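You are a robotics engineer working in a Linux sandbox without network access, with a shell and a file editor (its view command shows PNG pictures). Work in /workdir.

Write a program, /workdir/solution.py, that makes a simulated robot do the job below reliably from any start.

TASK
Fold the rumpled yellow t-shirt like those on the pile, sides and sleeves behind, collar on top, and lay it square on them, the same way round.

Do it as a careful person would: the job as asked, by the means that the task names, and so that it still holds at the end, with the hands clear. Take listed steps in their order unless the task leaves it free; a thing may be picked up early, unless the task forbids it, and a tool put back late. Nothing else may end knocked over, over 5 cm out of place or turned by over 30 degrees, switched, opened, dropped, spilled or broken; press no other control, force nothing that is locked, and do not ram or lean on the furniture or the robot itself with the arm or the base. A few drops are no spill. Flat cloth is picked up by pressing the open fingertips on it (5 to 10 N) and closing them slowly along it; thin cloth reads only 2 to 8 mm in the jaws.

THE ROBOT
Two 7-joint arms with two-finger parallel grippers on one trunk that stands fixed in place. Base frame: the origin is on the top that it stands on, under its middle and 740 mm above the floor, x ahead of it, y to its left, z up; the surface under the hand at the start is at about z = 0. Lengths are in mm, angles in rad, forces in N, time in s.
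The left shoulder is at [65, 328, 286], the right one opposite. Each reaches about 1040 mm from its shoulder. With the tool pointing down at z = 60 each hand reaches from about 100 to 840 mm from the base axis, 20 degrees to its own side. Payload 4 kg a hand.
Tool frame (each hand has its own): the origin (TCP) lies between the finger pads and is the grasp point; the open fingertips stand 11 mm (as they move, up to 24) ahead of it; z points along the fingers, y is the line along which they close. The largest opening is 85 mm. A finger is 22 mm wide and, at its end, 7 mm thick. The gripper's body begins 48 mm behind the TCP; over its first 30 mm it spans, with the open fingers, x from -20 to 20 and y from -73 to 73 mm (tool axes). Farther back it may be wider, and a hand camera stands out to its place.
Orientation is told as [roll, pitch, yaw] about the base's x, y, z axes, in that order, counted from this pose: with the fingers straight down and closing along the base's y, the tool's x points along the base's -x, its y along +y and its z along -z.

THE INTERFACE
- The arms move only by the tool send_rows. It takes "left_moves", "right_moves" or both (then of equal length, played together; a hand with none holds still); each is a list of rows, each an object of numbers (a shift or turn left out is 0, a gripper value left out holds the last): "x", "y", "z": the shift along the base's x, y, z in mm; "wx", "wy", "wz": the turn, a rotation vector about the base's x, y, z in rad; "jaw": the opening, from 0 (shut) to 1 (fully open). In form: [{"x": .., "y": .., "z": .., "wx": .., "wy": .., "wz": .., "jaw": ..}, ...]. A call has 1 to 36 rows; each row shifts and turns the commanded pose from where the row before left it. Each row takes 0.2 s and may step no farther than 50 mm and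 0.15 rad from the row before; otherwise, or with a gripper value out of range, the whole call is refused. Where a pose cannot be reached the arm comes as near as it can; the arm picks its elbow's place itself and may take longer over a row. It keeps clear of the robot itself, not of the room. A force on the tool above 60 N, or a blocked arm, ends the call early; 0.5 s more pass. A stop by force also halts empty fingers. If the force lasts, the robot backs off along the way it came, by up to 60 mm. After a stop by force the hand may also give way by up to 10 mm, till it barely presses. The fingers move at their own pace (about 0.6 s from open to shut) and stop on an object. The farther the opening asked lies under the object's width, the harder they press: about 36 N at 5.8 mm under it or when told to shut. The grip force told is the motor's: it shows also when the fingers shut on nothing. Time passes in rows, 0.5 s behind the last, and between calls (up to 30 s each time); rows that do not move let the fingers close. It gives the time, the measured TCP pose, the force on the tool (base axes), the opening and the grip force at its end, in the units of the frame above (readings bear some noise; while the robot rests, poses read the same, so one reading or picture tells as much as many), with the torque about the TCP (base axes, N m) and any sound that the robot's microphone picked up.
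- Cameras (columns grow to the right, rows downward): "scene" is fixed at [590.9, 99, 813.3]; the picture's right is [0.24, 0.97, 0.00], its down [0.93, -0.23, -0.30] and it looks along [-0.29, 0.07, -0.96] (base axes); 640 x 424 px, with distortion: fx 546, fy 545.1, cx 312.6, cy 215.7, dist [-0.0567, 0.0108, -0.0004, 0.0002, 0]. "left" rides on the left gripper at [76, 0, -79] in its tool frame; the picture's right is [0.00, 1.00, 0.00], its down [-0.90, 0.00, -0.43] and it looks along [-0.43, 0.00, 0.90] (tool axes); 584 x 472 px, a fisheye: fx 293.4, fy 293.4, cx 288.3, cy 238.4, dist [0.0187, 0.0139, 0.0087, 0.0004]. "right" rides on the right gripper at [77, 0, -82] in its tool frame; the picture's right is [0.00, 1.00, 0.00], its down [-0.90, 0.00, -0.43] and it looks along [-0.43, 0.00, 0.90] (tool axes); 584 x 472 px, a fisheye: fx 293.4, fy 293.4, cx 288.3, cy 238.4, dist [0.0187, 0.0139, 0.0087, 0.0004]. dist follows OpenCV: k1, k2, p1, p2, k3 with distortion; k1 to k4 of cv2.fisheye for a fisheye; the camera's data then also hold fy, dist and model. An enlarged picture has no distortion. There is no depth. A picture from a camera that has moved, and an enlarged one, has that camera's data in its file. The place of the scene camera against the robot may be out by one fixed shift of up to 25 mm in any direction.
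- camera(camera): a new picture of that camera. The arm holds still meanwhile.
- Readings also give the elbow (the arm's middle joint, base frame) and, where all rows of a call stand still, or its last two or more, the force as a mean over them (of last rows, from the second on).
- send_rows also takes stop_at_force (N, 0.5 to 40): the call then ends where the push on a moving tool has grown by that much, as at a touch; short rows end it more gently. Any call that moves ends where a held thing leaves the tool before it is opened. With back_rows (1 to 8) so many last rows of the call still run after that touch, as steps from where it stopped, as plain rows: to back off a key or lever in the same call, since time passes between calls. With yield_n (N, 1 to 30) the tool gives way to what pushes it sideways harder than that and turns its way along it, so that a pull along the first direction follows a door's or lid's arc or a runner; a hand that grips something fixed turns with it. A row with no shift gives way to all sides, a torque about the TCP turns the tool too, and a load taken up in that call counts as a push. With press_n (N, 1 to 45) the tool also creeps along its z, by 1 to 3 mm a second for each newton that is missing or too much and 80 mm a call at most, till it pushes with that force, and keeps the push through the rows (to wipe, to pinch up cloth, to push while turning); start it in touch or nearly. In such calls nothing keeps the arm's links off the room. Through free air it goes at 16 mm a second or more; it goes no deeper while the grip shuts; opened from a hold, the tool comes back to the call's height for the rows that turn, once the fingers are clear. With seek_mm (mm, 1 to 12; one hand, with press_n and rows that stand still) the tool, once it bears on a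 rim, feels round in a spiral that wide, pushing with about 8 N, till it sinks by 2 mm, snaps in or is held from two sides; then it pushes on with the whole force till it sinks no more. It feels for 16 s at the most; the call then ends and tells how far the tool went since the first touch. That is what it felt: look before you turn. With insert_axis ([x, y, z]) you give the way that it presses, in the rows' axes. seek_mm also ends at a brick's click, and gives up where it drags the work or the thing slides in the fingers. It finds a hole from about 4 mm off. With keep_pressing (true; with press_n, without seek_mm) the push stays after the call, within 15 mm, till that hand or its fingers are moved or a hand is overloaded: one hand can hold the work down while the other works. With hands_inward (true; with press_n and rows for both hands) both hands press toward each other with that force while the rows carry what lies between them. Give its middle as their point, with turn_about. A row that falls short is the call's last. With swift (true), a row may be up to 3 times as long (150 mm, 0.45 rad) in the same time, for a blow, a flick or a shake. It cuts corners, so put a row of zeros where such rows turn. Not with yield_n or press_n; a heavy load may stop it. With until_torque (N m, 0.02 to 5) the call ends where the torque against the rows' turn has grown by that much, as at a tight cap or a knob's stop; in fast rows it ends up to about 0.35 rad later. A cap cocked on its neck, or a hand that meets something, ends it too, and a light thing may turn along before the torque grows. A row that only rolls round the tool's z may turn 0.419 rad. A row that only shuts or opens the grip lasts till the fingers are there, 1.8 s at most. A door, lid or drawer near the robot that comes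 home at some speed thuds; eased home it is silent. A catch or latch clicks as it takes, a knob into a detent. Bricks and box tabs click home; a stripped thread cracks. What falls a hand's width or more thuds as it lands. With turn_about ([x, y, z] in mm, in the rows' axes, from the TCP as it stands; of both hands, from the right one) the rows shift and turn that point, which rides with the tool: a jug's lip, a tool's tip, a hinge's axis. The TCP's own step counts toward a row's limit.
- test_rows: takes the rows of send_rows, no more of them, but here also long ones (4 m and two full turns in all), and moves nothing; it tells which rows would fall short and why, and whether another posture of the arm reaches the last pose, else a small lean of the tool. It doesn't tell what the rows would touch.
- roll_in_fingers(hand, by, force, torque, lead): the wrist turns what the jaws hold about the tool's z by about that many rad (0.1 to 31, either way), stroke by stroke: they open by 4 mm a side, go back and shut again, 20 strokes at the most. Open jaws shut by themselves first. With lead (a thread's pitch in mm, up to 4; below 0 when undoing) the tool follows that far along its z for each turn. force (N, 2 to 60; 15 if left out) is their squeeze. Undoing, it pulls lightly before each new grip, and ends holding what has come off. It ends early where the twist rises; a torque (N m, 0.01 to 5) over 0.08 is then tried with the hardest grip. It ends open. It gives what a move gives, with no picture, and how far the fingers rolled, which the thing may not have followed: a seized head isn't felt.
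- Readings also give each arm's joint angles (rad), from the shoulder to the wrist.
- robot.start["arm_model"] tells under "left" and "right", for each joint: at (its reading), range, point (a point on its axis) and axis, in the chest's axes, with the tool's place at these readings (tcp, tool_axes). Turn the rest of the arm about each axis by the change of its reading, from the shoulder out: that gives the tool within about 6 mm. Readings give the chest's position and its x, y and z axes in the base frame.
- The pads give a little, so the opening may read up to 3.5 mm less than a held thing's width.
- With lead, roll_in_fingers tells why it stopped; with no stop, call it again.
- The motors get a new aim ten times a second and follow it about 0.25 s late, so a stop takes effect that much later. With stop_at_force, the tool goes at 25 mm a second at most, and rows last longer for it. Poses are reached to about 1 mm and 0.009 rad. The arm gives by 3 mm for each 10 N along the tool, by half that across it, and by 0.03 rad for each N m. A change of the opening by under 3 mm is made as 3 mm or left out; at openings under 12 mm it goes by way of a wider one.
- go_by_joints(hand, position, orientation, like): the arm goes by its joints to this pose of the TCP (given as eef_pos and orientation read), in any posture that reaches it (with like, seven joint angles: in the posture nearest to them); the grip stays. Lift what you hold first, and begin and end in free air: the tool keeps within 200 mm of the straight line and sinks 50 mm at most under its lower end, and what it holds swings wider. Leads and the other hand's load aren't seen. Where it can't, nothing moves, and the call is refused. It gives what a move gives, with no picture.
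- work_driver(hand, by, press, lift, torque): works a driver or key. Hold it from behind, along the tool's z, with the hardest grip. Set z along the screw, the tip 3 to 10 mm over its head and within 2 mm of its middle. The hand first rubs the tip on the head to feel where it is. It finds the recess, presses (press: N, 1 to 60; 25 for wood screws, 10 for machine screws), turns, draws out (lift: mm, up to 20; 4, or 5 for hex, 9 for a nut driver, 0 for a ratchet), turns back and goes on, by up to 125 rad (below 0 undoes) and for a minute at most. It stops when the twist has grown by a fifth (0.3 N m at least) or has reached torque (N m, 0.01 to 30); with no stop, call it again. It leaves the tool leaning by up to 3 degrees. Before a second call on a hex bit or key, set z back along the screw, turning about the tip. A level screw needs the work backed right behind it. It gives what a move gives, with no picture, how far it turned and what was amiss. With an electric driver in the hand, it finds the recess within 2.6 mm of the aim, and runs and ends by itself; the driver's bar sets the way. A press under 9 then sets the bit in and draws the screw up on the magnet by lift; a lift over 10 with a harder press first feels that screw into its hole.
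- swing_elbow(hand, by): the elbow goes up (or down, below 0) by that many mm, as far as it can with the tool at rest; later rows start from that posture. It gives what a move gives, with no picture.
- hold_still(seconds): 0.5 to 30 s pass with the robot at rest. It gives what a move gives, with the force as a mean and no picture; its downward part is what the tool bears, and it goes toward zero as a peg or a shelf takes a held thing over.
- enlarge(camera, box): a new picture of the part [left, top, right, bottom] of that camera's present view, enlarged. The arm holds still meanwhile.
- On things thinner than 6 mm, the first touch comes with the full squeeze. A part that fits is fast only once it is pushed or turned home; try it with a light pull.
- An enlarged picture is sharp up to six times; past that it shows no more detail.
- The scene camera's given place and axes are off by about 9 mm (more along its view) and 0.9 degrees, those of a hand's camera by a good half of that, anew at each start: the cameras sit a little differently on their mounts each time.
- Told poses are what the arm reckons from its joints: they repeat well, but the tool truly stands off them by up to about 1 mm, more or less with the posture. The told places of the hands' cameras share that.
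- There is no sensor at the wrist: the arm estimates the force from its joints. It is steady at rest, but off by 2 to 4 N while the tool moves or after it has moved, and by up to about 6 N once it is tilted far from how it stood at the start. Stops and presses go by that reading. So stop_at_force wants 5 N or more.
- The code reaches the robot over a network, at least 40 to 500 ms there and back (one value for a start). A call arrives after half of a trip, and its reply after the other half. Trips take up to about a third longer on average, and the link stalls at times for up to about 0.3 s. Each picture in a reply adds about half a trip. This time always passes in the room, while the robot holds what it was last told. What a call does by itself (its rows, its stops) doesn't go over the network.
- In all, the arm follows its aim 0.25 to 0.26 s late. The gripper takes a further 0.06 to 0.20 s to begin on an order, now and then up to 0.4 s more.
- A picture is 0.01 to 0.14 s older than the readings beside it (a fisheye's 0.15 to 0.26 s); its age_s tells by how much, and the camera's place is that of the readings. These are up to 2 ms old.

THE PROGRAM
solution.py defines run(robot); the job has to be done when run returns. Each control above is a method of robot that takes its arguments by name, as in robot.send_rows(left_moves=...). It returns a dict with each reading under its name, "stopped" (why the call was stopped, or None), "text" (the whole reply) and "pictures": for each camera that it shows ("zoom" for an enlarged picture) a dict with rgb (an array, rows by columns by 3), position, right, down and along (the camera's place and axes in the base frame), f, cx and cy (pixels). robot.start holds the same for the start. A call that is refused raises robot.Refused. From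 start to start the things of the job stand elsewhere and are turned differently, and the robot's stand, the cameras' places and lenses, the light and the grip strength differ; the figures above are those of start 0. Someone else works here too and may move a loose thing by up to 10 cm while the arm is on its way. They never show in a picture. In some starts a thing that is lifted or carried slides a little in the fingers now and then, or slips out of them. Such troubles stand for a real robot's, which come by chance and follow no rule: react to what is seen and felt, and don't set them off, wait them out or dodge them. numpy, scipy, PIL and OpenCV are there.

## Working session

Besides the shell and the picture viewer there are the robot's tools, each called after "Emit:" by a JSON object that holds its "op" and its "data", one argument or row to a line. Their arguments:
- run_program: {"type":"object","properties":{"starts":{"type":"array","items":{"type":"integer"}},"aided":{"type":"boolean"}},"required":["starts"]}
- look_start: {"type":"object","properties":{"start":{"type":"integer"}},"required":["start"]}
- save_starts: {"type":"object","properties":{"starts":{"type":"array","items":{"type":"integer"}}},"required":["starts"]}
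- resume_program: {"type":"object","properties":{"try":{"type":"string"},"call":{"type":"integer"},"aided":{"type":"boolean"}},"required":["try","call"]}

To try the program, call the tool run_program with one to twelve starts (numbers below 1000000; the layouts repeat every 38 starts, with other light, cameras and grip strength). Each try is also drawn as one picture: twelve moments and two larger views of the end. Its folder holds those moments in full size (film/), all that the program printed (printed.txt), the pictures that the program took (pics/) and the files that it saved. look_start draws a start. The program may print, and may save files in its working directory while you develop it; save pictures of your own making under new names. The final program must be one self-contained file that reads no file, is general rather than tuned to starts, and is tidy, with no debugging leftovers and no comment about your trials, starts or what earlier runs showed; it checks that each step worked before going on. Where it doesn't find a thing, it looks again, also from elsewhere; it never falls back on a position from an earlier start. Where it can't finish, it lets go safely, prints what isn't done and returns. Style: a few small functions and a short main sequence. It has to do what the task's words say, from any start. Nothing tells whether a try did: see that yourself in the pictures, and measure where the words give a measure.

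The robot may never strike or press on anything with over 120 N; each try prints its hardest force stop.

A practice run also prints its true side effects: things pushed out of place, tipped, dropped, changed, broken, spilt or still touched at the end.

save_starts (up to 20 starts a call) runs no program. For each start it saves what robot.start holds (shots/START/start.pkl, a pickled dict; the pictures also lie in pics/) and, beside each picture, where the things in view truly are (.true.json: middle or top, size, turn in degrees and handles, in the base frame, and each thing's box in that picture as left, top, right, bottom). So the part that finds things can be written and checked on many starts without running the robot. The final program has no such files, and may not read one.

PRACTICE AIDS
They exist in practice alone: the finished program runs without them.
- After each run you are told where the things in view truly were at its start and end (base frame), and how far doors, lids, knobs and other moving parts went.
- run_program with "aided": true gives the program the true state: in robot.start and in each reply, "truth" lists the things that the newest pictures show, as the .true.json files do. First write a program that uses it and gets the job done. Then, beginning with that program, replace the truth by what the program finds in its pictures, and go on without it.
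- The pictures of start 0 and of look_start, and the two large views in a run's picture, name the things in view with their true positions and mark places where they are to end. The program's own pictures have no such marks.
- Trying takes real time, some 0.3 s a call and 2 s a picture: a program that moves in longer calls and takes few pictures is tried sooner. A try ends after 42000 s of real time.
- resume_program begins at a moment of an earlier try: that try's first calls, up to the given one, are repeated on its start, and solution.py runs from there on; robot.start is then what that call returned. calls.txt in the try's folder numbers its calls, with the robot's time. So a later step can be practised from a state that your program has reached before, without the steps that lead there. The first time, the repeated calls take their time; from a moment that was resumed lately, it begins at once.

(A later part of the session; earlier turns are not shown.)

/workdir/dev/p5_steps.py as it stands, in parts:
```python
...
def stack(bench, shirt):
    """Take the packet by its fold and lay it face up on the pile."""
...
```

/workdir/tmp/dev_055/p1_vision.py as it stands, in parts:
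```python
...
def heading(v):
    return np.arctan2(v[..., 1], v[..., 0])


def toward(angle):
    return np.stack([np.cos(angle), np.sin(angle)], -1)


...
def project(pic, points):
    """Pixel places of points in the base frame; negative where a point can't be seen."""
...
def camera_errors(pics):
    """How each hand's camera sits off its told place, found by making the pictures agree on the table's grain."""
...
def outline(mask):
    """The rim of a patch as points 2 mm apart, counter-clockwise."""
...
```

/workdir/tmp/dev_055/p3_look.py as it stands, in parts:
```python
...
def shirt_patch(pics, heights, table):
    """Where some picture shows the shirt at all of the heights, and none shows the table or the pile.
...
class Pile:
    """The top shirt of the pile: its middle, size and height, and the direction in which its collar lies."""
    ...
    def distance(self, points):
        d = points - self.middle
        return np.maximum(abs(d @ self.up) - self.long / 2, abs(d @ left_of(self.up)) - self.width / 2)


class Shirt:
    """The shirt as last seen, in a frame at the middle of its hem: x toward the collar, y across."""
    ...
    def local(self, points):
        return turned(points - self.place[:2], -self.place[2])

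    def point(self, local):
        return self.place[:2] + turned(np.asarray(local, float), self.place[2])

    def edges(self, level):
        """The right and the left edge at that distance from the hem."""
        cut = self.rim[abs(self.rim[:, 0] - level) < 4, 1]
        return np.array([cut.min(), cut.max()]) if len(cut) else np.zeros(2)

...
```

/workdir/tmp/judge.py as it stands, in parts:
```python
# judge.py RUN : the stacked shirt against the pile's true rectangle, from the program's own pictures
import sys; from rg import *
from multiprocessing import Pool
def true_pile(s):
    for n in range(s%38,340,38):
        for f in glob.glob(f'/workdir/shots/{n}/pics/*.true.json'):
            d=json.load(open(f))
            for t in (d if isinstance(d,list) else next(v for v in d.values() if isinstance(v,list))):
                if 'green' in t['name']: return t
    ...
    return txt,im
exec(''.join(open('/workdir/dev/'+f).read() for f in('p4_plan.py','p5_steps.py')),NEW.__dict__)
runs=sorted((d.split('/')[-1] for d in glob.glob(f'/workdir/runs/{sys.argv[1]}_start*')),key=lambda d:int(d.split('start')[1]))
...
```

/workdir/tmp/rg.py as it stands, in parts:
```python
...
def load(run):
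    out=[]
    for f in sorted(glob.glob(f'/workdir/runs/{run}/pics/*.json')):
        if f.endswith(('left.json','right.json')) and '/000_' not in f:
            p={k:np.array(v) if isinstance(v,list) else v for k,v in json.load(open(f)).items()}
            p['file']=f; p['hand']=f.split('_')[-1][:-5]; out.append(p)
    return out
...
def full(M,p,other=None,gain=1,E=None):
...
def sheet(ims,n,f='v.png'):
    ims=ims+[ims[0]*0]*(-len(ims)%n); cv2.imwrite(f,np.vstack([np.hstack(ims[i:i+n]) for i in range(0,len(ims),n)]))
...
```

```bash
cd /workdir; cat dev/p2*.py | head -260
```

```text
# ---------------------------------------------------------------- the arms

TIP = 24                # from the TCP to the shut fingertips
CAMERA = [-76, 0, 103]  # from the fingertips to the hand's camera
LEAST_SPAN = 262        # from shoulder to wrist, with the elbow fully bent
MOST_ROLL = 2.8         # of the last joint, to either side


class Trouble(Exception):
    """A step went wrong; the shirt has to be looked at afresh."""


class Missed(Trouble):
    """A pinch got no cloth, so the shirt lies much as it did."""


class OutOfReach(Exception):
    """The job can't be finished, however often it is begun again."""


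def pose(xy, z, yaw=0.0, lean=(0.0, 0.0), jaw=0.0):
    """An aim for a hand's fingertips, or an array of them. lean is the fingers' level direction, as long as their tilt."""
    xy, lean = np.asarray(xy, float), np.asarray(lean, float)
    return np.stack(np.broadcast_arrays(xy[..., 0], xy[..., 1], z, yaw, lean[..., 0], lean[..., 1], jaw), -1)


def turn_of(aim):
    tilt = np.stack([aim[..., 5], -aim[..., 4], 0 * aim[..., 3]], -1)
    return Rotation.from_rotvec(tilt) * Rotation.from_rotvec(aim[..., 3:4] * [0, 0, 1])


def raised(level, angle):
    """The direction that rises by an angle from a level one."""
    return np.concatenate([unit(level) * np.cos(angle)[..., None], np.sin(angle)[..., None]], -1)


def pointing(aim):
    return raised(aim[..., 4:6], length(aim[..., 4:6]) - np.pi / 2)


def between(a, b, shares):
    return a[..., None, :] + (b - a)[..., None, :] * np.array(shares)[:, None]


class Arm:
    """The build of one arm: what it reaches and where its links then are, with the elbow up."""

    def __init__(self, start, hand):
        model = start['arm_model'][hand]
        joints = np.array(model['point'])
        self.shoulder = np.r_[joints[0, :2], joints[1, 2]] + start['chest position']
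        self.foot, self.side = self.shoulder[:2], np.sign(self.shoulder[1])
        self.upper, self.fore, self.hand = length(np.diff([*joints[1::2], model['tcp']], axis=0)) + [0, 0, TIP]

    def elbow_and_wrist(self, aims):
        wrist = aims[..., :3] - self.hand * pointing(aims)
        out = wrist - self.shoulder
        span = length(out)
        kink = np.arccos(np.clip((span ** 2 + self.upper ** 2 - self.fore ** 2) / (2 * span * self.upper), -1, 1))
        return self.shoulder + self.upper * raised(out[..., :2], np.arcsin(out[..., 2] / span) + kink), wrist

    def shortfall(self, aims):
        """By about how many mm each aim lies beyond what shoulder, elbow and wrist allow."""
        elbow, wrist = self.elbow_and_wrist(aims)
        span = length(wrist - self.shoulder)
        bend = np.arccos(np.clip(np.sum(unit(wrist - elbow) * pointing(aims), -1), -1, 1))
        return np.maximum.reduce([span - (self.upper + self.fore - 17), LEAST_SPAN - span, 300 * (bend - 1.8)])

    def within_reach(self, aims):
        """The aims, each leant from or toward the shoulder as little as reaching it takes."""
        flat = aims.reshape(-1, 7).copy()
        cramped = length(self.elbow_and_wrist(flat)[1] - self.shoulder) < LEAST_SPAN
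        step = pose([0, 0], 0, lean=unit(flat[:, :2] - self.foot) * np.where(cramped, -0.015, 0.025)[:, None])
        short = self.shortfall(flat)
        leaning = np.flatnonzero(short > 0)
        while len(leaning):
            less = self.shortfall(flat[leaning] + step[leaning])
            gain = less < short[leaning] - 0.3
            leaning, less = leaning[gain], less[gain]
            flat[leaning] += step[leaning]
            short[leaning] = less
            leaning = leaning[less > 0]
        return flat.reshape(aims.shape)

    def gets_to(self, aims):
        """Whether the hand can be brought to each aim, with its camera clear of the table."""
        aims = self.within_reach(aims)
        return (self.shortfall(aims) < 8) & (aims[:, 2] + turn_of(aims).apply(CAMERA)[:, 2] > 30)

    def yaw_range(self, aims):
        """The middle of the yaws that the wrist allows, and their reach to either side; a bent elbow adds to it."""
        out = self.elbow_and_wrist(aims)[1] - self.shoulder
        swing = np.interp(length(out), [560, 690, 720], [0.75, 0.4, 0.33])
        return heading(out) + np.pi - self.side * swing / 2, MOST_ROLL + swing / 2

    def spine(self, aims):
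        """Points along the arm, from the fingers back."""
        elbow, wrist = self.elbow_and_wrist(aims)
        return np.concatenate([between(aims[..., :3], wrist, [0.2, 0.5, 0.75, 1]),
                               between(wrist, elbow, [0.25, 0.5, 0.75, 1]),
                               between(elbow, self.shoulder, [0.25, 0.5, 0.75])], -2)


class Arms:
    """Both arms: their readings, moves through lists of aims, and their cameras."""

    def __init__(self, robot):
        self.robot, self.now = robot, robot.start
        self.arm = {h: Arm(robot.start, h) for h in HANDS}
        self.posts = np.array([robot.start['chest position'][:2], *(a.foot for a in self.arm.values())])
        self.jaw = dict.fromkeys(HANDS, 1.0)
        self.camera_error = {h: np.zeros(6) for h in HANDS}
        self.pile, self.table = None, np.zeros(SHAPE, bool)

    def turn(self, hand):
        return Rotation.from_euler('xyz', self.now[hand + '_orientation'])

    def at(self, hand, shift=(0, 0, 0), jaw=None):
        """The hand's present pose as an aim, with the given changes."""
        fingers = self.turn(hand).apply([0, 0, -1])
        place = self.now[hand + '_eef_pos'] + TIP * fingers + shift
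        aim = pose(place[:2], place[2], 0, unit(fingers[:2]) * np.arccos(min(-fingers[2], 1)),
                   self.jaw[hand] if jaw is None else jaw)
        forearm = self.arm[hand].elbow_and_wrist(aim)[1] - shift - self.now[hand + '_elbow']
        about = heading(forearm) + np.pi - self.arm[hand].side * self.now[hand + '_joint angles'][6]
        aim[3] = about + wrap((turn_of(aim).inv() * self.turn(hand)).as_rotvec()[2] - about)
        return aim

    def span(self):
        return length(self.at('left')[:2] - self.at('right')[:2])

    def holds(self, hand, thickness=1.0):
        return self.jaw[hand] == 0 and self.now[hand + '_gripper_width'] > thickness

    def rows(self, legs, step):
        """Rows that take the hands through the legs, each a dict with an aim for every hand that moves."""
        last = {h: self.at(h) for h in legs[0]}
        sent, rows = dict(last), {h: [] for h in last}
        for leg in legs:
            fine = np.array([[sent[h], *self.arm[h].within_reach(np.linspace(last[h], leg[h], 41)[1:])] for h in leg])
            change = np.diff(fine, axis=1)
            effort = np.maximum(length(change[..., :3]) / step, (abs(change[..., 3]) + length(change[..., 4:6])) / 0.145)
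            done = np.r_[0, np.cumsum(effort.max(0) + 1e-6)]
            marks = np.linspace(0, done[-1], int(done[-1]) + 2)
            for h, path in zip(leg, fine):
                path = np.column_stack([np.interp(marks, done, column) for column in path.T])
                steps = np.hstack([np.diff(path[:, :3] - TIP * pointing(path), axis=0),
                                   (turn_of(path[1:]) * turn_of(path[:-1]).inv()).as_rotvec()])
                rows[h] += [dict(zip(('x', 'y', 'z', 'wx', 'wy', 'wz', 'jaw'), map(float, [*s, leg[h][6]]))) for s in steps]
                sent[h], last[h] = path[-1], leg[h]
        return rows

    def move(self, *legs, step=46, **options):
        """Go through the legs; tells whether the hands got to the end."""
        rows = self.rows(legs, step)
        for h, aim in legs[-1].items():
            self.jaw[h] = aim[6]
        for first in range(0, len(rows[next(iter(rows))]), 36):
            self.now = self.robot.send_rows(**{h + '_moves': r[first:first + 36] for h, r in rows.items()}, **options)
            self.note(len(rows[next(iter(rows))][first:first + 36]))  #D
            if self.now['stopped'] or 'out of reach' in self.now['text']:
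                return False
        return True

    def note(self, n=0):  #D
        import inspect; r = self.now  #D
        extra = [l[:230] for l in r['text'].split('\n') if not l.startswith(('left_', 'right_', 'chest', 'time', 'left joints', 'right joints'))]  #D
        log(f"  {inspect.stack()[2].function}[{n}] t={r['time']} r={_time.time() - _T0:.0f}", *[f"{h[0]}:{np.round(r[h + '_eef_pos']).astype(int).tolist()} F{np.round(r[h + '_wrist_force']).astype(int).tolist()} w{r[h + '_gripper_width']} q{r[h + '_joint angles'][2]:.1f},{r[h + '_joint angles'][6]:.1f}" for h in HANDS], *extra)  #D
        if r['stopped'] or 'out of reach' in r['text']: log('      joints', *[(r[h + '_joint angles'], r[h + '_elbow'], r[h + '_orientation']) for h in HANDS])  #D

    def rest_aim(self, hand):
        return pose(self.arm[hand].foot * [1, 1.15] + [330, 0], 376, np.pi, jaw=1)

    def drawn_back(self, hand, aim):
        """An aim part of the way toward rest, with the wrist wound no farther."""
        back = aim + np.array([0.4, 0.4, 0.4, 0, 0.4, 0.4, 0]) * (self.rest_aim(hand) - aim)
        before, after = self.arm[hand].yaw_range(np.array([aim, back]))[0]
        roll = max(abs(aim[3] - before), 2)
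        back[3] = np.clip(back[3], after - roll, after + roll)
        return back

    def travel(self, aims):
        """Take the hands to their aims, or to rest; they draw apart on the way, to turn clear of each other."""
        aims = {h: aims.get(h, self.rest_aim(h)) for h in HANDS}
        legs = [{h: self.drawn_back(h, aim) for h, aim in end.items()} for end in ({h: self.at(h) for h in HANDS}, aims)]
        return self.move(*legs, aims, aims, aims) or self.move(aims, aims, aims)

    def unwind(self):
        """Bring both arms into a posture with the elbow up and the last joint free to turn either way."""
        for hand in HANDS:
            with suppress(self.robot.Refused):
                self.now = self.robot.go_by_joints(hand=hand, position=(self.rest_aim(hand)[:3] + [0, 0, TIP]).tolist(),
                                                   orientation=[0, 0, np.pi], like=[0, 0.3, 0, 1.4, 0, 1.4, 0])

    def straighten(self):
        """Unwind the arms where an elbow has drifted to the side."""
        if max(abs(self.now[h + '_joint angles'][2]) for h in HANDS) > 0.5:
            self.travel({})
            self.unwind()

    def picture(self, hand):
        """A labelled picture from the hand's camera, with the robot's own links blanked out."""
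        reply = self.robot.camera(camera=hand)
        self.seen = reply  #D
        pic = corrected(reply['pictures'][hand], self.camera_error[hand])
        pic.update(hand=hand, labels=label(pic))
        links = [[[*self.posts[0], 0], [*self.posts[0], 600]]]
        for h, arm in self.arm.items():
            joints = [[*arm.foot, 0], arm.shoulder, self.now[h + '_elbow'], arm.elbow_and_wrist(self.at(h))[1]]
            links += zip(joints, joints[1:] + [self.at(h)[:3]] * (h != hand))
        points = np.vstack([np.linspace(a, b, 12) for a, b in links])
        for u, v, far in zip(*project(pic, points), length(points - pic['position'])):
            if u != -99:
                cv2.circle(pic['labels'], (int(u), int(v)), int(pic['f'] * 62 / far), UNSEEN, -1)
        return pic


# ---------------------------------------------------------------- choosing how to move

PINCH_HEIGHT = 5
WRIST_GAP = 125
TOO_AWKWARD = 50


def best_yaws(arm, path, other):
    """The yaws along a path and their cost, with the hand the way round that suits its wrist and the other hand."""
    free, most = arm.yaw_range(path)
    off = path[..., 3] - free
    middle = (off.max(-1, keepdims=True) + off.min(-1, keepdims=True)) / 2
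    rolls = np.array([off - middle + wrap(middle + flip) for flip in (0, np.pi)])
    over = rolls - np.clip(rolls, -most, most)
    twist = np.where(abs(over[..., :1]) > abs(over[..., -1:]), over[..., :1], over[..., -1:])
    yaws = free + np.clip(rolls - twist, -most, most)
    cost = excess(abs(twist[..., 0]), 0.5) + excess(abs(over).max(-1), 0.6) + excess(abs(rolls).max(-1) - 1.4, 2)
    if other is not None:
        gap = (other - path)[..., :2]
        camera = yaws + np.pi - heading(gap)
        cost += excess(100 * np.cos(camera) + 50 * abs(np.sin(camera)) - length(gap) / 2, 8).max(-1)
    return np.where((cost[0] < cost[1])[..., None], *yaws), cost.min(0)


def fitted(arms, wishes):
    """The hands' paths as the arms can follow them, and how awkward that is; under about 3 is easy."""
    paths = {h: arms.arm[h].within_reach(wish) for h, wish in wishes.items()}
    spines = {h: arms.arm[h].spine(path) for h, path in paths.items()}
    cost = 0
    for hand, path in paths.items():
        path[..., 3], yaw_cost = best_yaws(arms.arm[hand], path, next((p for h, p in paths.items() if h != hand), None))
        forced = length(path[..., 4:6] - wishes[hand][..., 4:6])
        cost += yaw_cost + excess(forced[..., 0], 0.25) + excess(forced[..., -1], 0.6) + excess(forced.max(-1), 1.0)
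        cost += excess(arms.arm[hand].shortfall(path).max(-1), 4) + excess(70 - path[..., 0].min(-1), 20)
        to_posts = length(spines[hand][..., None, :2] - arms.posts)
        cost += excess(125 - to_posts[..., 0].min((-1, -2)), 15) + excess(140 - to_posts[..., :3, 1:].min((-1, -2, -3)), 15)
        if arms.pile:
            way = between(path[..., :-1, :3], path[..., 1:, :3], [0, 0.5, 1])
            in_pile = np.minimum(50 - arms.pile.distance(way[..., :2]), arms.pile.top + 3 - way[..., 2])
            cost += excess(in_pile.max((-1, -2)), 4)
    if len(paths) == 2:
```

```bash
cd /workdir/tmp; cat > close.py <<'E'
import sys; from rg import *
src=open('judge.py').read(); exec(src[src.index('def true_pile'):src.index('def one')])
exec(''.join(open('/workdir/dev/'+f).read() for f in('p4_plan.py','p5_steps.py')),NEW.__dict__)
ims=[]
for run in sys.argv[1:]:
    M=NEW; s=int(run.split('start')[1]); P=load(run); k=next(i for i in range(len(P)) if P[i]['hand']==P[i+1]['hand']=='left')
    E=M.camera_errors([full(M,p) for p in P[k:k+4]]+[p for i in range(k+4,k+12,2) for p in two(M,P,i)])
    t=true_pile(s); p=M.Pile.__new__(M.Pile); p.width,p.long=189,229
    p.middle=np.array(t['centre'][:2]); p.up=M.toward(np.radians(next(v for k,v in t.items() if k in('yaw','turn','turned','yaw_deg'))+90.))
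    print(t)
    pics=two(M,P,len(P)-2,E=E); sh=M.Shirt.__new__(M.Shirt); sh.place=np.r_[p.middle,M.heading(p.up)]
    rim=sh.local(M.outline(M.shirt_patch(pics,50,p.distance(M.GRID)<100)))
    for side in (-1,1):
        r=rim[(side*rim[:,1]>50)&(abs(rim[:,0])<90)]; print(side,r[np.argmax(side*r[:,1])].round(),np.percentile(side*r[:,1],60).round())
    st=.5; g=np.stack(np.meshgrid(np.arange(170,-170,-st),np.arange(150,-150,-st),indexing='ij'),-1)
    for pic in pics:
        print(pic['hand'],'camera in pile frame',sh.local(pic['position'][:2]).round(),pic['position'][2].round())
        W=np.dstack([sh.point(g),np.full(g.shape[:2],50)]); im=cv2.remap(pic['rgb'],*M.project(pic,W),cv2.INTER_CUBIC)[...,::-1].copy()
        cv2.rectangle(im,(int((150-94.5)/st),int((170-114.5)/st)),(int((150+94.5)/st),int((170+114.5)/st)),(255,0,255),1)
        cv2.polylines(im,[(([150,170]-rim[:,::-1])/st).astype('i4')],True,(255,0,0),1); cv2.putText(im,f'{s} {pic["hand"]}',(3,16),0,.6,(0,0,0),2); ims.append(im)
sheet(ims,2)
E
python3 close.py 055_start626
```

```text
{'name': 'folded green t-shirt', 'centre': [469.0, 276.0, 31.0], 'size': [189.0, 229.0, 21.0], 'yaw': 46.0, 'tilt': 0, 'foot_top_z': [21.0, 42.0], 'box': [132, 148, 251, 267]}
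-1 [ -88. -108.] 101.0
1 [ 60. 112.] 96.0
left camera in pile frame [246.  96.] 538.0
right camera in pile frame [-154.  263.] 514.0
```

View /workdir/tmp/v.png

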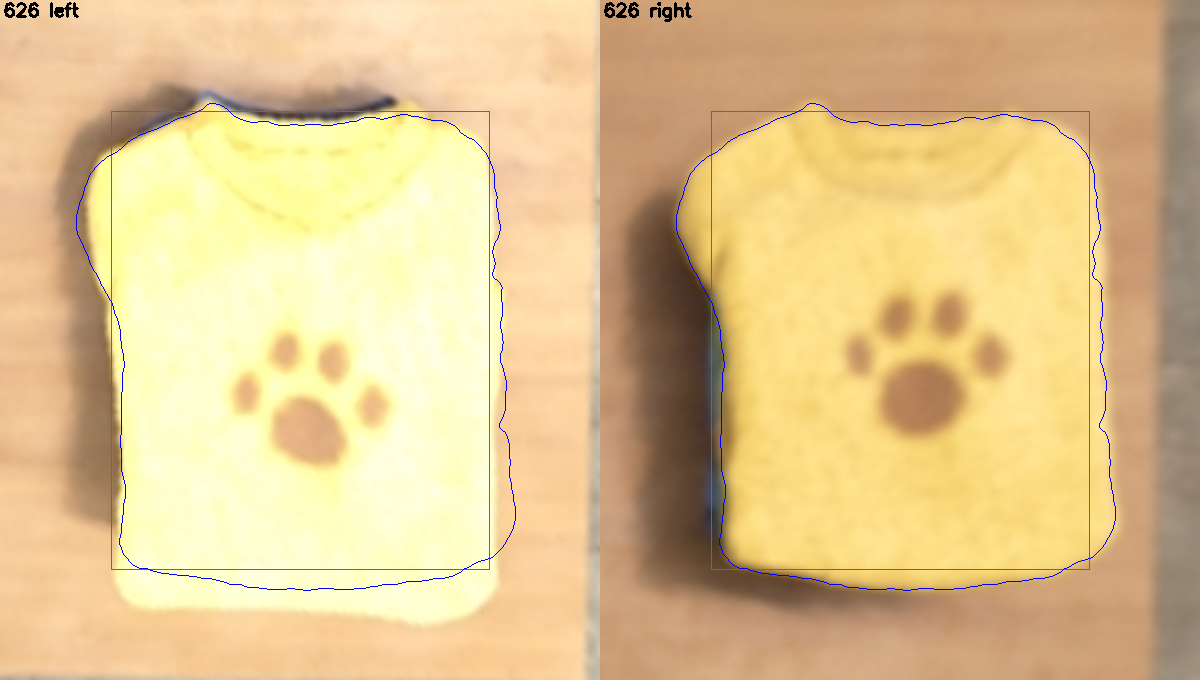

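```bash
cd /workdir/tmp; cat > prof.py <<'E'
import sys; from rg import *
from multiprocessing import Pool
src=open('judge.py').read(); exec(src[src.index('def true_pile'):src.index('def one')])
exec(''.join(open('/workdir/dev/'+f).read() for f in('p4_plan.py','p5_steps.py')),NEW.__dict__)
LV=np.arange(-90,81,20)
def one(run):
    M=NEW; s=int(run.split('start')[1]); P=load(run); k=next(i for i in range(len(P)) if P[i]['hand']==P[i+1]['hand']=='left')
    E=M.camera_errors([full(M,p) for p in P[k:k+4]]+[p for i in range(k+4,k+12,2) for p in two(M,P,i)])
    t=true_pile(s); p=M.Pile.__new__(M.Pile); p.width,p.long=189,229
    if t: p.middle=np.array(t['centre'][:2]); p.up=M.toward(np.radians(t['yaw']+90.))
    elif s%38==12: p.middle=np.array([823.,205]); p.up=M.toward(np.radians(136.))
    else: p.middle=np.array([{13:877.,24:977.}[s%38],-187]); p.up=M.toward(np.radians(91.))
    pics=two(M,P,len(P)-2,E=E); sh=M.Shirt.__new__(M.Shirt); sh.pics=pics; sh.mask=M.shirt_patch(pics,np.array([46,66]),p.distance(M.GRID)<100); sh.outline=M.outline(sh.mask); sh.place=np.r_[p.middle,M.heading(p.up)]
    return s,p.middle,np.degrees(M.heading(p.up)),np.array([sh.edges(l) for l in LV]).T
runs=[d.split('/')[-1] for r in sys.argv[1:] for d in glob.glob(f'/workdir/runs/{r}_start*')]
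with Pool(2) as pool: R=sorted(pool.map(one,runs),key=lambda r:r[2]%360)
for s,m,a,e in R: print('%4d L%2d %4.0f %4.0f up %4.0f | R'%(s,s%38,*m,a%360),*['%3.0f'%-v for v in e[0]],'| L',*['%3.0f'%v for v in e[1]])
A=np.array([r[3] for r in R]); print(LV); print(A.mean(0).round(), A.std(0).round(),sep='\n')
E
time python3 prof.py 049 052 055
```

```text
 545 L13  877 -187 up   91 | R  89  86  84  86  86  85  82  79  78 | L  87  89  94  95  95  93  92  92  94
1050 L24  977 -187 up   91 | R  95  95  94  97  95  92  86  85  84 | L  81  86  90  90  90 100  94  76  66
 621 L13  877 -187 up   91 | R  89  89  91  95  97  99 100  98  96 | L  89  86  86  88  89  94  95  94  82
 583 L13  877 -187 up   91 | R 103 104 100  99  99  96  98  96  92 | L  90  88  93  99 101 101 104 102  94
 594 L24  977 -187 up   91 | R  93  92  90  89  89  86  84  82  78 | L  88  90  94  99 103 103  94  97 103
 436 L18  469  276 up  136 | R  98  98  94  94  94  91  91  90  89 | L  84  84  85  88  89  88  88  90  91
 432 L14  681  276 up  136 | R  91  85  84  83  80  78  75  74  74 | L  98 101  97 103 105 108 111 114 113
 438 L20  540  205 up  136 | R  88  87  86  86  85  84  84  84  82 | L  90  90  90  92  93  94  97  97 104
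 582 L12  823  205 up  136 | R  93  96  95  96  98  96  92  91  94 | L  89  92  94  98 100 100  99  91  77
 580 L10  823  276 up  136 | R  87  88  87  91  93  91  80  73  66 | L  99  98 101 101 106 109 111 112 113
 443 L25  681  276 up  136 | R  91  88  85  83  87  91  91  83  78 | L  99  99 101 100 103 105 107 108 109
 439 L21  681  417 up  136 | R  84  87  89  90  90  89  83  83  83 | L  91  89  92  92  92  92  92  90  92
 664 L18  469  276 up  136 | R  96  97  97  95  95  97  98  99  97 | L  94  97  96 100 103 106 108 106 104
 610 L 2  540  276 up  136 | R  84  84  84  83  84  84  83  81  78 | L  85  86  88  90  91  99 104 106 108
 626 L18  469  276 up  136 | R  96  93  91  90  88  89  86  87  86 | L  88  86  88  88  87  90  99 110 110
 613 L 5  540  346 up  136 | R  89  90  89  89  88  87  82  80  80 | L  87  92  90  94  95  97  95 104 106
 635 L27  681  205 up  136 | R  92  86  83  86  88  90  90  84  75 | L  94  90  99  94 100 104 104 106 106
 704 L20  540  205 up  136 | R  83  84  88  90  90  90  90  90  85 | L  79  81  82  81  82  83  88  91  97
 648 L 2  540  276 up  136 | R  84  85  84  83  81  80  76  73  70 | L  85  82  85  86  87  94  95  99 106
 611 L 3  752  205 up  136 | R  86  86  89  92  93  98  95  89  83 | L  99  97  95 101 100 102 105 106 105
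 628 L20  540  205 up  136 | R  92  92  92  92  93  93  91  89  87 | L  83  90  90  95  99 102 104 106 105
 666 L20  540  205 up  136 | R  91  89  88  87  87  89  90  89  86 | L  85  85  86  88  89  89 100 103 103
 622 L14  681  276 up  136 | R  86  85  85  83  83  84  84  84  78 | L  94  96  93  93  93  94  95  93  92
 429 L11  287  377 up  181 | R  91  90  86  86  87  84  83  82  80 | L  91  90  94  96  98 102 103 104 104
1058 L32  337  427 up  181 | R  85  86  88  92  94  93  92  92  90 | L  93  93  96 100  99 101 103 104 104
 425 L 7  537  326 up  181 | R  88  85  87  87  88  88  90  90  87 | L  94  91  89  87  87  90  89  88  85
1034 L 8  387  377 up  181 | R  93  90  89  87  89  87  88  88  87 | L  93  92  92  93  95  97  97  96  90
 427 L 9  487  377 up  181 | R  92  90  90  91  92  93  89  84  82 | L  87  84  86  86  87  87  88  84  84
 434 L16  387  377 up  181 | R  99  96  96  97  95  92  88  82  76 | L  89  86  88  89  89  91  90  88  87
 435 L17  487  377 up  181 | R  97  96  96  97  97  97  97  92  83 | L  86  85  86  86  88  89  91  92  92
 444 L26  387  377 up  181 | R  89  89  88  87  87  87  87  88  86 | L  88  88  86  88  89  90  92  90  90
 441 L23  287  377 up  181 | R  81  82  82  85  85  84  84  80  78 | L  88  88  90  90  89  91  91  90  90
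 640 L32  337  427 up  181 | R  87  86  86  83  83  81  81  80  80 | L  92  92  90  93  93  99  98  90  90
 424 L 6  290  398 up  226 | R  93  89  89  90  90  93  94  89  86 | L  95  93  94  94  95  93  93  91  89
 433 L15  290  399 up  226 | R  92  92  92  92  93  94  92  91  88 | L  83  84  86  89  93  95  90  88  86
 437 L19  290  399 up  226 | R  89  86  87  87  90  90  89  85  83 | L  92  92  92  92  91  94  94  93  91
[-90 -70 -50 -30 -10  10  30  50  70]
[[-91. -89. -89. -89. -90. -90. -88. -86. -83.]
 [ 90.  90.  91.  93.  94.  96.  97.  97.  96.]]
[[ 5.  5.  4.  5.  5.  5.  6.  6.  7.]
 [ 5.  5.  5.  5.  6.  6.  7.  9. 11.]]
real	1m0.362s
user	1m7.692s
sys	0m10.109s
```

```bash
cd /workdir; cat dev/p4_plan.py | grep -v '#D'
```

```text
# ---------------------------------------------------------------- where to work

SIDES = np.array([-1.0, 1.0])
OUTWARD, ONWARD = np.outer(SIDES, [0, 1]), np.array([[1.0, 0], [1, 0]])
BITE = 36   # how far inside an edge a deep pinch is made
NIP = 14    # the same for a shallow one
TAB = 42    # how much of the folded shirt, the packet, a pinch takes up
INSET = 34  # from the packet's sides to the grips


class Bench:
    """The table, the pile, and the site at which the shirt is best spread out and folded."""

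    def __init__(self, arms, room, pile):
        self.arms, self.room_map, self.pile = arms, room, pile
        arms.pile = pile
        self.half, self.long = 0.85 * pile.width, 1.92 * pile.long
        self.site = self.best_place(self.flat_room, self.folding_cost)

    def check_pile(self, shirt):
        """Look at the pile again, unless the shirt hides it; if it has been moved, choose a new site."""
        before = self.pile
        if before.distance(GRID[shirt.mask]).min() > 0:
            self.pile = self.arms.pile = Pile(self.arms, before.middle)
        if length(self.pile.middle - before.middle) > 20:
            self.site = self.best_place(self.flat_room, self.folding_cost)

    def room(self, points):
        cells = np.clip(((points - ORIGIN) / CELL).astype(int), 0, np.array(SHAPE) - 1)
        return self.room_map[cells[..., 0], cells[..., 1]]

    def clear(self, points):
        """Whether cloth at these points can be pinched, away from the table's edge and the pile."""
        return (self.room(points) > 15) & (self.pile.distance(points) > 38)

    def floor(self, points):
        """The height of what cloth lies on at these points."""
        return np.where(self.pile.distance(points) < 25, self.pile.top + 6, 0)

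    def crowding(self, place, shape, edge_give, pile_give):
        """How badly a shape, given by its left half in shirt sizes, lies over the table's edge or on other things."""
        half = np.array(shape) * [self.long, self.half]
        points = turned(np.vstack([half, half * [1, -1]]), place[..., 2:]) + place[..., None, :2]
        things = np.vstack([self.arms.posts, self.pile.middle])
        box = np.array([half[:, 0].max() / 2, self.half])
        gaps = np.minimum((abs(turned(things - place[..., None, :2], -place[..., 2:]) - box * [1, 0]) - box).max(-1),
                          length(points[..., None, :] - things).min(-2))
        return (excess(25 - self.room(points), np.tile(edge_give, 2)).sum(-1)
                + excess(60 - self.pile.distance(points), np.tile(pile_give, 2)).max(-1) + excess(80 - gaps.min(-1), 15))

    def flat_room(self, place):
        shape = [[0, 0], [0, 1], [0.2, 1], [0.4, 1], [0.6, 1], [0.68, 1.25], [0.76, 1.4], [0.88, 1], [1, 0.35]]
        return self.crowding(place, shape, [30, 15, 40, 40, 25, 9, 70, 70, 110], [8, 8, 12, 15, 15, 25, 25, 15, 15])

    def hem_room(self, place):
        shape = [[0, 0], [0, 1.2], [0.2, 1.1], [0.35, 1], [0.45, 1.4], [0.6, 1.4], [0.6, 0.6], [0.6, 0]]
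        return self.crowding(place, shape, [30, 12, 40, 50, 110, 130, 50, 14], [15] * 8)

    def best_place(self, room, cost):
        """Search for the place of the hem and the collar's direction with the least crowding and cost."""
        chance = np.random.default_rng(0)
        places = chance.uniform([80, -500, -np.pi], [850, 500, np.pi], (30000, 3))
        to_shoulders = [length(places[:, :2] - arm.foot) for arm in self.arms.arm.values()]
        places = places[np.argsort(room(places) + excess(np.max(to_shoulders, 0) - 720, 50), kind='stable')[:1000]]
        for spread in (50, 25, 12, 6):
            places = places[np.argsort(room(places) + cost(places))[:12]]
            places = np.vstack([places, chance.normal(np.repeat(places, 20, 0), [spread, spread, spread / 250])])
        total = room(places) + cost(places)
        return places[np.argmin(total)]

    def open_track(self, start, width, place):
        """The track that lays the shirt, held by its sleeves in the frame start, with its hem at a place."""
        run = self.long / 2
        lay = shirt_lay(0.7 * self.long, run, 0, 65)
        return carrying(OUTWARD * width / 2, OUTWARD, start, ahead(place, run), lay)[..., 1:, :, :]

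    def hem_track(self, start, place, width=None):
        """The track that takes the hem's corners, with the frame start between them, and lays the shirt at a place."""
        grips = OUTWARD * (self.half - 0.7 * NIP if width is None else width / 2)
        return carrying(grips, OUTWARD + ONWARD, ahead(start, 0, np.pi), ahead(place, NIP, np.pi),
                        shirt_lay(self.long - 6, self.long - 6, 0.2))

    def packet_track(self, fold, size, face_up=False):
        """The track that takes the packet by its fold, at that frame, and lays it face up on the pile."""
        long, width = size
        grips = OUTWARD * (width / 2 - INSET)
        end = ahead(np.r_[self.pile.middle, heading(-self.pile.up)], long / 2 - TAB + 22)
        return carrying(grips, -ONWARD, ahead(fold, NIP, np.pi * face_up), end, packet_lay(long - TAB, self.pile.top))

    def folding_cost(self, place):
        """How awkward all steps from laying the shirt out to stacking it are at a place."""
        line = self.pile.width / 2
        steps = [self.hem_track(place, place)[..., :3:-1, :, :]]
        for side in SIDES:
            grips = np.array([[30, self.half - BITE], [0.66 * self.long, 1.05 * self.half]]) * [1, side]
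            ends = grips * [1, -1] + [0, 2 * line * side]
            steps.append(placed(folding(grips, ends, left_of(ONWARD), 10, 4), place))
        grips = OUTWARD * (line - INSET) + [BITE, 0]
        steps.append(placed(folding(grips, grips + [0.76 * self.long, 0], ONWARD, 18, 4), place))
        steps.append(self.packet_track(ahead(place, self.long - self.pile.long), (self.pile.long, 2 * line)))
        return sum(awkward(self.arms, step) for step in steps)

    def regrip_cost(self, place):
        """How awkward it is to take the shirt on to the site from a place, if its hem lands a little to either side."""
        places = [ahead(ahead(ahead(place, -20, np.pi / 2), side), 0, -np.pi / 2) for side in (-30, 30)]
        return sum(awkward(self.arms, self.hem_track(start, self.site)[..., :5, :, :]) for start in places) / 2
```

Emit:
{"op": "run_program", "data": {
  "starts": [760,761,764,773,782,788,789,790,791,793,794,796]
}}

```text
start 760: the program ran to its end; ended at 379 s after 130 calls; force stops 0; side effects: none; picture: runs/056_start760/film.png
truly, at the start (base frame, mm): yellow t-shirt middle [493.0, 134.0, 32.0], its own corners (two of the hem, then the upper outer ends) [[433.0, 82.0, 1.0], [486.0, 132.0, 1.0], [592.0, 85.0, 1.0], [403.0, 162.0, 1.0]], the middle of its top edge [574.0, 166.0, 5.0], 21% lying open; folded green t-shirt middle [290.0, 398.0, 31.0], turned 136.0 degrees; folded blue t-shirt middle [277.0, 396.0, 10.0], turned 134.0 degrees
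truly, at the end (base frame, mm): yellow t-shirt middle [299.0, 410.0, 56.0], its own corners (two of the hem, then the upper outer ends) [[281.0, 327.0, 48.0], [206.0, 400.0, 44.0], [284.0, 408.0, 53.0], [311.0, 334.0, 60.0]], the middle of its top edge [210.0, 327.0, 43.0], 30% lying open; folded green t-shirt middle [290.0, 398.0, 31.0], turned 136.0 degrees; folded blue t-shirt middle [277.0, 396.0, 10.0], turned 134.0 degrees

start 761: the program ran to its end; ended at 303 s after 124 calls; force stops 0; side effects: none; picture: runs/056_start761/film.png
truly, at the start (base frame, mm): yellow t-shirt middle [508.0, -63.0, 32.0], its own corners (two of the hem, then the upper outer ends) [[428.0, -62.0, 1.0], [501.0, -59.0, 1.0], [549.0, -165.0, 1.0], [459.0, 18.0, 1.0]], the middle of its top edge [590.0, -92.0, 5.0], 21% lying open; folded green t-shirt middle [537.0, 326.0, 31.0], turned 91.0 degrees; folded blue t-shirt middle [526.0, 334.0, 10.0], turned 89.0 degrees
truly, at the end (base frame, mm): yellow t-shirt middle [548.0, 324.0, 55.0], its own corners (two of the hem, then the upper outer ends) [[479.0, 276.0, 52.0], [476.0, 367.0, 50.0], [505.0, 384.0, 64.0], [534.0, 299.0, 47.0]], the middle of its top edge [419.0, 321.0, 40.0], 29% lying open; folded green t-shirt middle [537.0, 326.0, 31.0], turned 91.0 degrees; folded blue t-shirt middle [526.0, 334.0, 10.0], turned 89.0 degrees

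start 764: the program ran to its end; ended at 343 s after 118 calls; force stops 0; side effects: none; picture: runs/056_start764/film.png
truly, at the start (base frame, mm): yellow t-shirt middle [553.0, 59.0, 32.0], its own corners (two of the hem, then the upper outer ends) [[475.0, 44.0, 1.0], [546.0, 62.0, 1.0], [615.0, -32.0, 1.0], [488.0, 128.0, 1.0]], the middle of its top edge [639.0, 48.0, 5.0], 20% lying open; folded green t-shirt middle [587.0, 376.0, 31.0], turned 91.0 degrees; folded blue t-shirt middle [576.0, 384.0, 10.0], turned 89.0 degrees
truly, at the end (base frame, mm): yellow t-shirt middle [593.0, 375.0, 55.0], its own corners (two of the hem, then the upper outer ends) [[527.0, 335.0, 48.0], [523.0, 453.0, 45.0], [561.0, 426.0, 60.0], [574.0, 356.0, 56.0]], the middle of its top edge [467.0, 371.0, 35.0], 31% lying open; folded green t-shirt middle [587.0, 376.0, 31.0], turned 91.0 degrees; folded blue t-shirt middle [576.0, 384.0, 10.0], turned 89.0 degrees

start 773: the program ran to its end; ended at 322 s after 127 calls; force stops 0; side effects: none; picture: runs/056_start773/film.png
truly, at the start (base frame, mm): yellow t-shirt middle [541.0, -187.0, 32.0], its own corners (two of the hem, then the upper outer ends) [[511.0, -113.0, 1.0], [542.0, -179.0, 1.0], [463.0, -265.0, 1.0], [596.0, -110.0, 1.0]], the middle of its top edge [546.0, -273.0, 5.0], 21% lying open
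truly, at the end (base frame, mm): yellow t-shirt middle [874.0, -202.0, 55.0], its own corners (two of the hem, then the upper outer ends) [[801.0, -147.0, 50.0], [944.0, -140.0, 52.0], [926.0, -154.0, 54.0], [816.0, -171.0, 50.0]], the middle of its top edge [855.0, -71.0, 41.0], 31% lying open

start 782: the program ran to its end; ended at 300 s after 119 calls; force stops 0; side effects: none; picture: runs/056_start782/film.png
truly, at the start (base frame, mm): yellow t-shirt middle [495.0, 66.0, 32.0], its own corners (two of the hem, then the upper outer ends) [[420.0, 93.0, 1.0], [490.0, 72.0, 1.0], [501.0, -44.0, 1.0], [475.0, 159.0, 1.0]], the middle of its top edge [563.0, 12.0, 5.0], 21% lying open; folded green t-shirt middle [752.0, 276.0, 31.0], turned 46.0 degrees
truly, at the end (base frame, mm): yellow t-shirt middle [756.0, 262.0, 54.0], its own corners (two of the hem, then the upper outer ends) [[653.0, 278.0, 48.0], [797.0, 373.0, 17.0], [756.0, 343.0, 48.0], [729.0, 259.0, 50.0]], the middle of its top edge [646.0, 331.0, 41.0], 33% lying open

start 788: the program ran to its end; ended at 484 s after 168 calls; force stops 0; side effects: none; picture: runs/056_start788/film.png
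truly, at the start (base frame, mm): yellow t-shirt middle [451.0, 190.0, 32.0], its own corners (two of the hem, then the upper outer ends) [[426.0, 115.0, 1.0], [445.0, 185.0, 1.0], [561.0, 200.0, 1.0], [359.0, 167.0, 1.0]], the middle of its top edge [502.0, 260.0, 5.0], 21% lying open; folded green t-shirt middle [255.0, 434.0, 31.0], turned 136.0 degrees; folded blue t-shirt middle [242.0, 432.0, 10.0], turned 134.0 degrees
truly, at the end (base frame, mm): yellow t-shirt middle [269.0, 449.0, 56.0], its own corners (two of the hem, then the upper outer ends) [[271.0, 352.0, 46.0], [181.0, 433.0, 54.0], [193.0, 461.0, 59.0], [239.0, 441.0, 55.0]], the middle of its top edge [189.0, 355.0, 43.0], 30% lying open; folded green t-shirt middle [255.0, 434.0, 31.0], turned 136.0 degrees; folded blue t-shirt middle [242.0, 432.0, 10.0], turned 134.0 degrees

start 789: the program ran to its end; ended at 309 s after 130 calls; force stops 0; side effects: none; picture: runs/056_start789/film.png
truly, at the start (base frame, mm): yellow t-shirt middle [464.0, -79.0, 32.0], its own corners (two of the hem, then the upper outer ends) [[385.0, -74.0, 1.0], [458.0, -75.0, 1.0], [501.0, -183.0, 1.0], [419.0, 4.0, 1.0]], the middle of its top edge [545.0, -112.0, 5.0], 21% lying open; folded green t-shirt middle [437.0, 327.0, 31.0], turned 91.0 degrees; folded blue t-shirt middle [426.0, 334.0, 10.0], turned 89.0 degrees
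truly, at the end (base frame, mm): yellow t-shirt middle [449.0, 316.0, 56.0], its own corners (two of the hem, then the upper outer ends) [[357.0, 243.0, 47.0], [381.0, 365.0, 62.0], [423.0, 371.0, 58.0], [440.0, 281.0, 50.0]], the middle of its top edge [332.0, 314.0, 43.0], 28% lying open; folded green t-shirt middle [437.0, 327.0, 31.0], turned 91.0 degrees; folded blue t-shirt middle [426.0, 334.0, 10.0], turned 89.0 degrees

start 790: the program ran to its end; ended at 316 s after 127 calls; force stops 0; side effects: none; picture: runs/056_start790/film.png
truly, at the start (base frame, mm): yellow t-shirt middle [526.0, 23.0, 32.0], its own corners (two of the hem, then the upper outer ends) [[448.0, 10.0, 1.0], [519.0, 26.0, 1.0], [586.0, -69.0, 1.0], [463.0, 94.0, 1.0]], the middle of its top edge [612.0, 10.0, 5.0], 21% lying open; folded green t-shirt middle [487.0, 377.0, 31.0], turned 91.0 degrees; folded blue t-shirt middle [476.0, 384.0, 10.0], turned 89.0 degrees
truly, at the end (base frame, mm): yellow t-shirt middle [499.0, 371.0, 57.0], its own corners (two of the hem, then the upper outer ends) [[443.0, 290.0, 55.0], [452.0, 461.0, 53.0], [454.0, 426.0, 60.0], [477.0, 319.0, 62.0]], the middle of its top edge [374.0, 356.0, 44.0], 30% lying open; folded green t-shirt middle [487.0, 377.0, 31.0], turned 91.0 degrees; folded blue t-shirt middle [476.0, 384.0, 10.0], turned 89.0 degrees

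start 791: the program ran to its end; ended at 313 s after 127 calls; force stops 0; side effects: none; picture: runs/056_start791/film.png
truly, at the start (base frame, mm): yellow t-shirt middle [617.0, 82.0, 32.0], its own corners (two of the hem, then the upper outer ends) [[539.0, 70.0, 1.0], [610.0, 85.0, 1.0], [676.0, -11.0, 1.0], [555.0, 154.0, 1.0]], the middle of its top edge [703.0, 68.0, 5.0], 20% lying open; folded green t-shirt middle [587.0, 376.0, 31.0], turned 91.0 degrees; folded blue t-shirt middle [576.0, 384.0, 10.0], turned 89.0 degrees
truly, at the end (base frame, mm): yellow t-shirt middle [604.0, 374.0, 56.0], its own corners (two of the hem, then the upper outer ends) [[538.0, 301.0, 55.0], [537.0, 424.0, 55.0], [571.0, 415.0, 62.0], [584.0, 367.0, 46.0]], the middle of its top edge [477.0, 361.0, 43.0], 30% lying open; folded green t-shirt middle [587.0, 376.0, 31.0], turned 91.0 degrees; folded blue t-shirt middle [576.0, 384.0, 10.0], turned 89.0 degrees

start 793: the program ran to its end; ended at 450 s after 162 calls; force stops 0; side effects: none; picture: runs/056_start793/film.png
truly, at the start (base frame, mm): yellow t-shirt middle [562.0, 201.0, 32.0], its own corners (two of the hem, then the upper outer ends) [[518.0, 136.0, 1.0], [555.0, 198.0, 1.0], [671.0, 180.0, 1.0], [468.0, 204.0, 1.0]], the middle of its top edge [631.0, 254.0, 5.0], 21% lying open; folded green t-shirt middle [290.0, 399.0, 31.0], turned 136.0 degrees; folded blue t-shirt middle [277.0, 396.0, 10.0], turned 134.0 degrees
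truly, at the end (base frame, mm): yellow t-shirt middle [300.0, 408.0, 55.0], its own corners (two of the hem, then the upper outer ends) [[293.0, 301.0, 46.0], [218.0, 396.0, 51.0], [271.0, 404.0, 47.0], [315.0, 360.0, 52.0]], the middle of its top edge [212.0, 324.0, 43.0], 30% lying open; folded green t-shirt middle [290.0, 399.0, 31.0], turned 136.0 degrees; folded blue t-shirt middle [277.0, 396.0, 10.0], turned 134.0 degrees

start 794: the program ran to its end; ended at 314 s after 133 calls; force stops 0; side effects: none; picture: runs/056_start794/film.png
truly, at the start (base frame, mm): yellow t-shirt middle [544.0, 157.0, 32.0], its own corners (two of the hem, then the upper outer ends) [[467.0, 137.0, 1.0], [537.0, 160.0, 1.0], [612.0, 70.0, 1.0], [475.0, 222.0, 1.0]], the middle of its top edge [631.0, 152.0, 5.0], 21% lying open; folded green t-shirt middle [587.0, 476.0, 31.0], turned 91.0 degrees; folded blue t-shirt middle [576.0, 484.0, 10.0], turned 89.0 degrees
truly, at the end (base frame, mm): yellow t-shirt middle [593.0, 476.0, 55.0], its own corners (two of the hem, then the upper outer ends) [[525.0, 403.0, 51.0], [519.0, 512.0, 49.0], [570.0, 513.0, 52.0], [558.0, 442.0, 62.0]], the middle of its top edge [469.0, 489.0, 40.0], 29% lying open; folded green t-shirt middle [587.0, 476.0, 31.0], turned 91.0 degrees; folded blue t-shirt middle [576.0, 484.0, 10.0], turned 89.0 degrees

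start 796: the program ran to its end; ended at 313 s after 130 calls; force stops 0; side effects: none; picture: runs/056_start796/film.png
truly, at the start (base frame, mm): yellow t-shirt middle [537.0, 57.0, 32.0], its own corners (two of the hem, then the upper outer ends) [[458.0, 56.0, 1.0], [531.0, 61.0, 1.0], [582.0, -44.0, 1.0], [486.0, 136.0, 1.0]], the middle of its top edge [620.0, 30.0, 5.0], 20% lying open; folded green t-shirt middle [487.0, 377.0, 31.0], turned 91.0 degrees; folded blue t-shirt middle [476.0, 384.0, 10.0], turned 89.0 degrees
truly, at the end (base frame, mm): yellow t-shirt middle [499.0, 378.0, 56.0], its own corners (two of the hem, then the upper outer ends) [[433.0, 315.0, 48.0], [433.0, 451.0, 52.0], [467.0, 434.0, 65.0], [485.0, 378.0, 56.0]], the middle of its top edge [371.0, 369.0, 42.0], 31% lying open; folded green t-shirt middle [487.0, 377.0, 31.0], turned 91.0 degrees; folded blue t-shirt middle [476.0, 384.0, 10.0], turned 89.0 degrees
```

```bash
cd /workdir; cmp solution.py tmp/final_055.py && echo same; cat runs/056_start*/printed.txt; cd tmp; python3 judge.py 056
```

```text
same
760 L0 size 186 x 233 | edges off: sides  -2  -5 fold  -2 collar   2 | worst point outside   3 | loose  4
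761 L1 size 176 x 232 | edges off: sides  11  -1 fold   2 collar   4 | worst point outside   4 | loose  7
764 L4 size 185 x 234 | edges off: sides   7   3 fold   5 collar  10 | worst point outside  10 | loose  7
773 L13 size 197 x 226 | edges off: sides   3  11 fold  -3 collar  -6 | worst point outside  14 | loose  5
782 L22 size 192 x 232 | edges off: sides   9  12 fold  -4 collar  -1 | worst point outside  21 | loose  6
788 L28 size 183 x 227 | edges off: sides   6   1 fold   1 collar  -1 | worst point outside   7 | loose  7
789 L29 size 170 x 220 | edges off: sides  24   5 fold   4 collar  -6 | worst point outside  10 | loose  9
790 L30 size 187 x 233 | edges off: sides   7   6 fold   3 collar   6 | worst point outside  12 | loose  4
791 L31 size 172 x 235 | edges off: sides  13  -5 fold   0 collar   6 | worst point outside   6 | loose  7
793 L33 size 178 x 228 | edges off: sides   5  -6 fold   2 collar   1 | worst point outside   1 | loose  4
794 L34 size 178 x 227 | edges off: sides  10  -2 fold   8 collar   5 | worst point outside   5 | loose  5
796 L36 size 185 x 233 | edges off: sides   2  -2 fold   0 collar   4 | worst point outside   6 | loose  5
```

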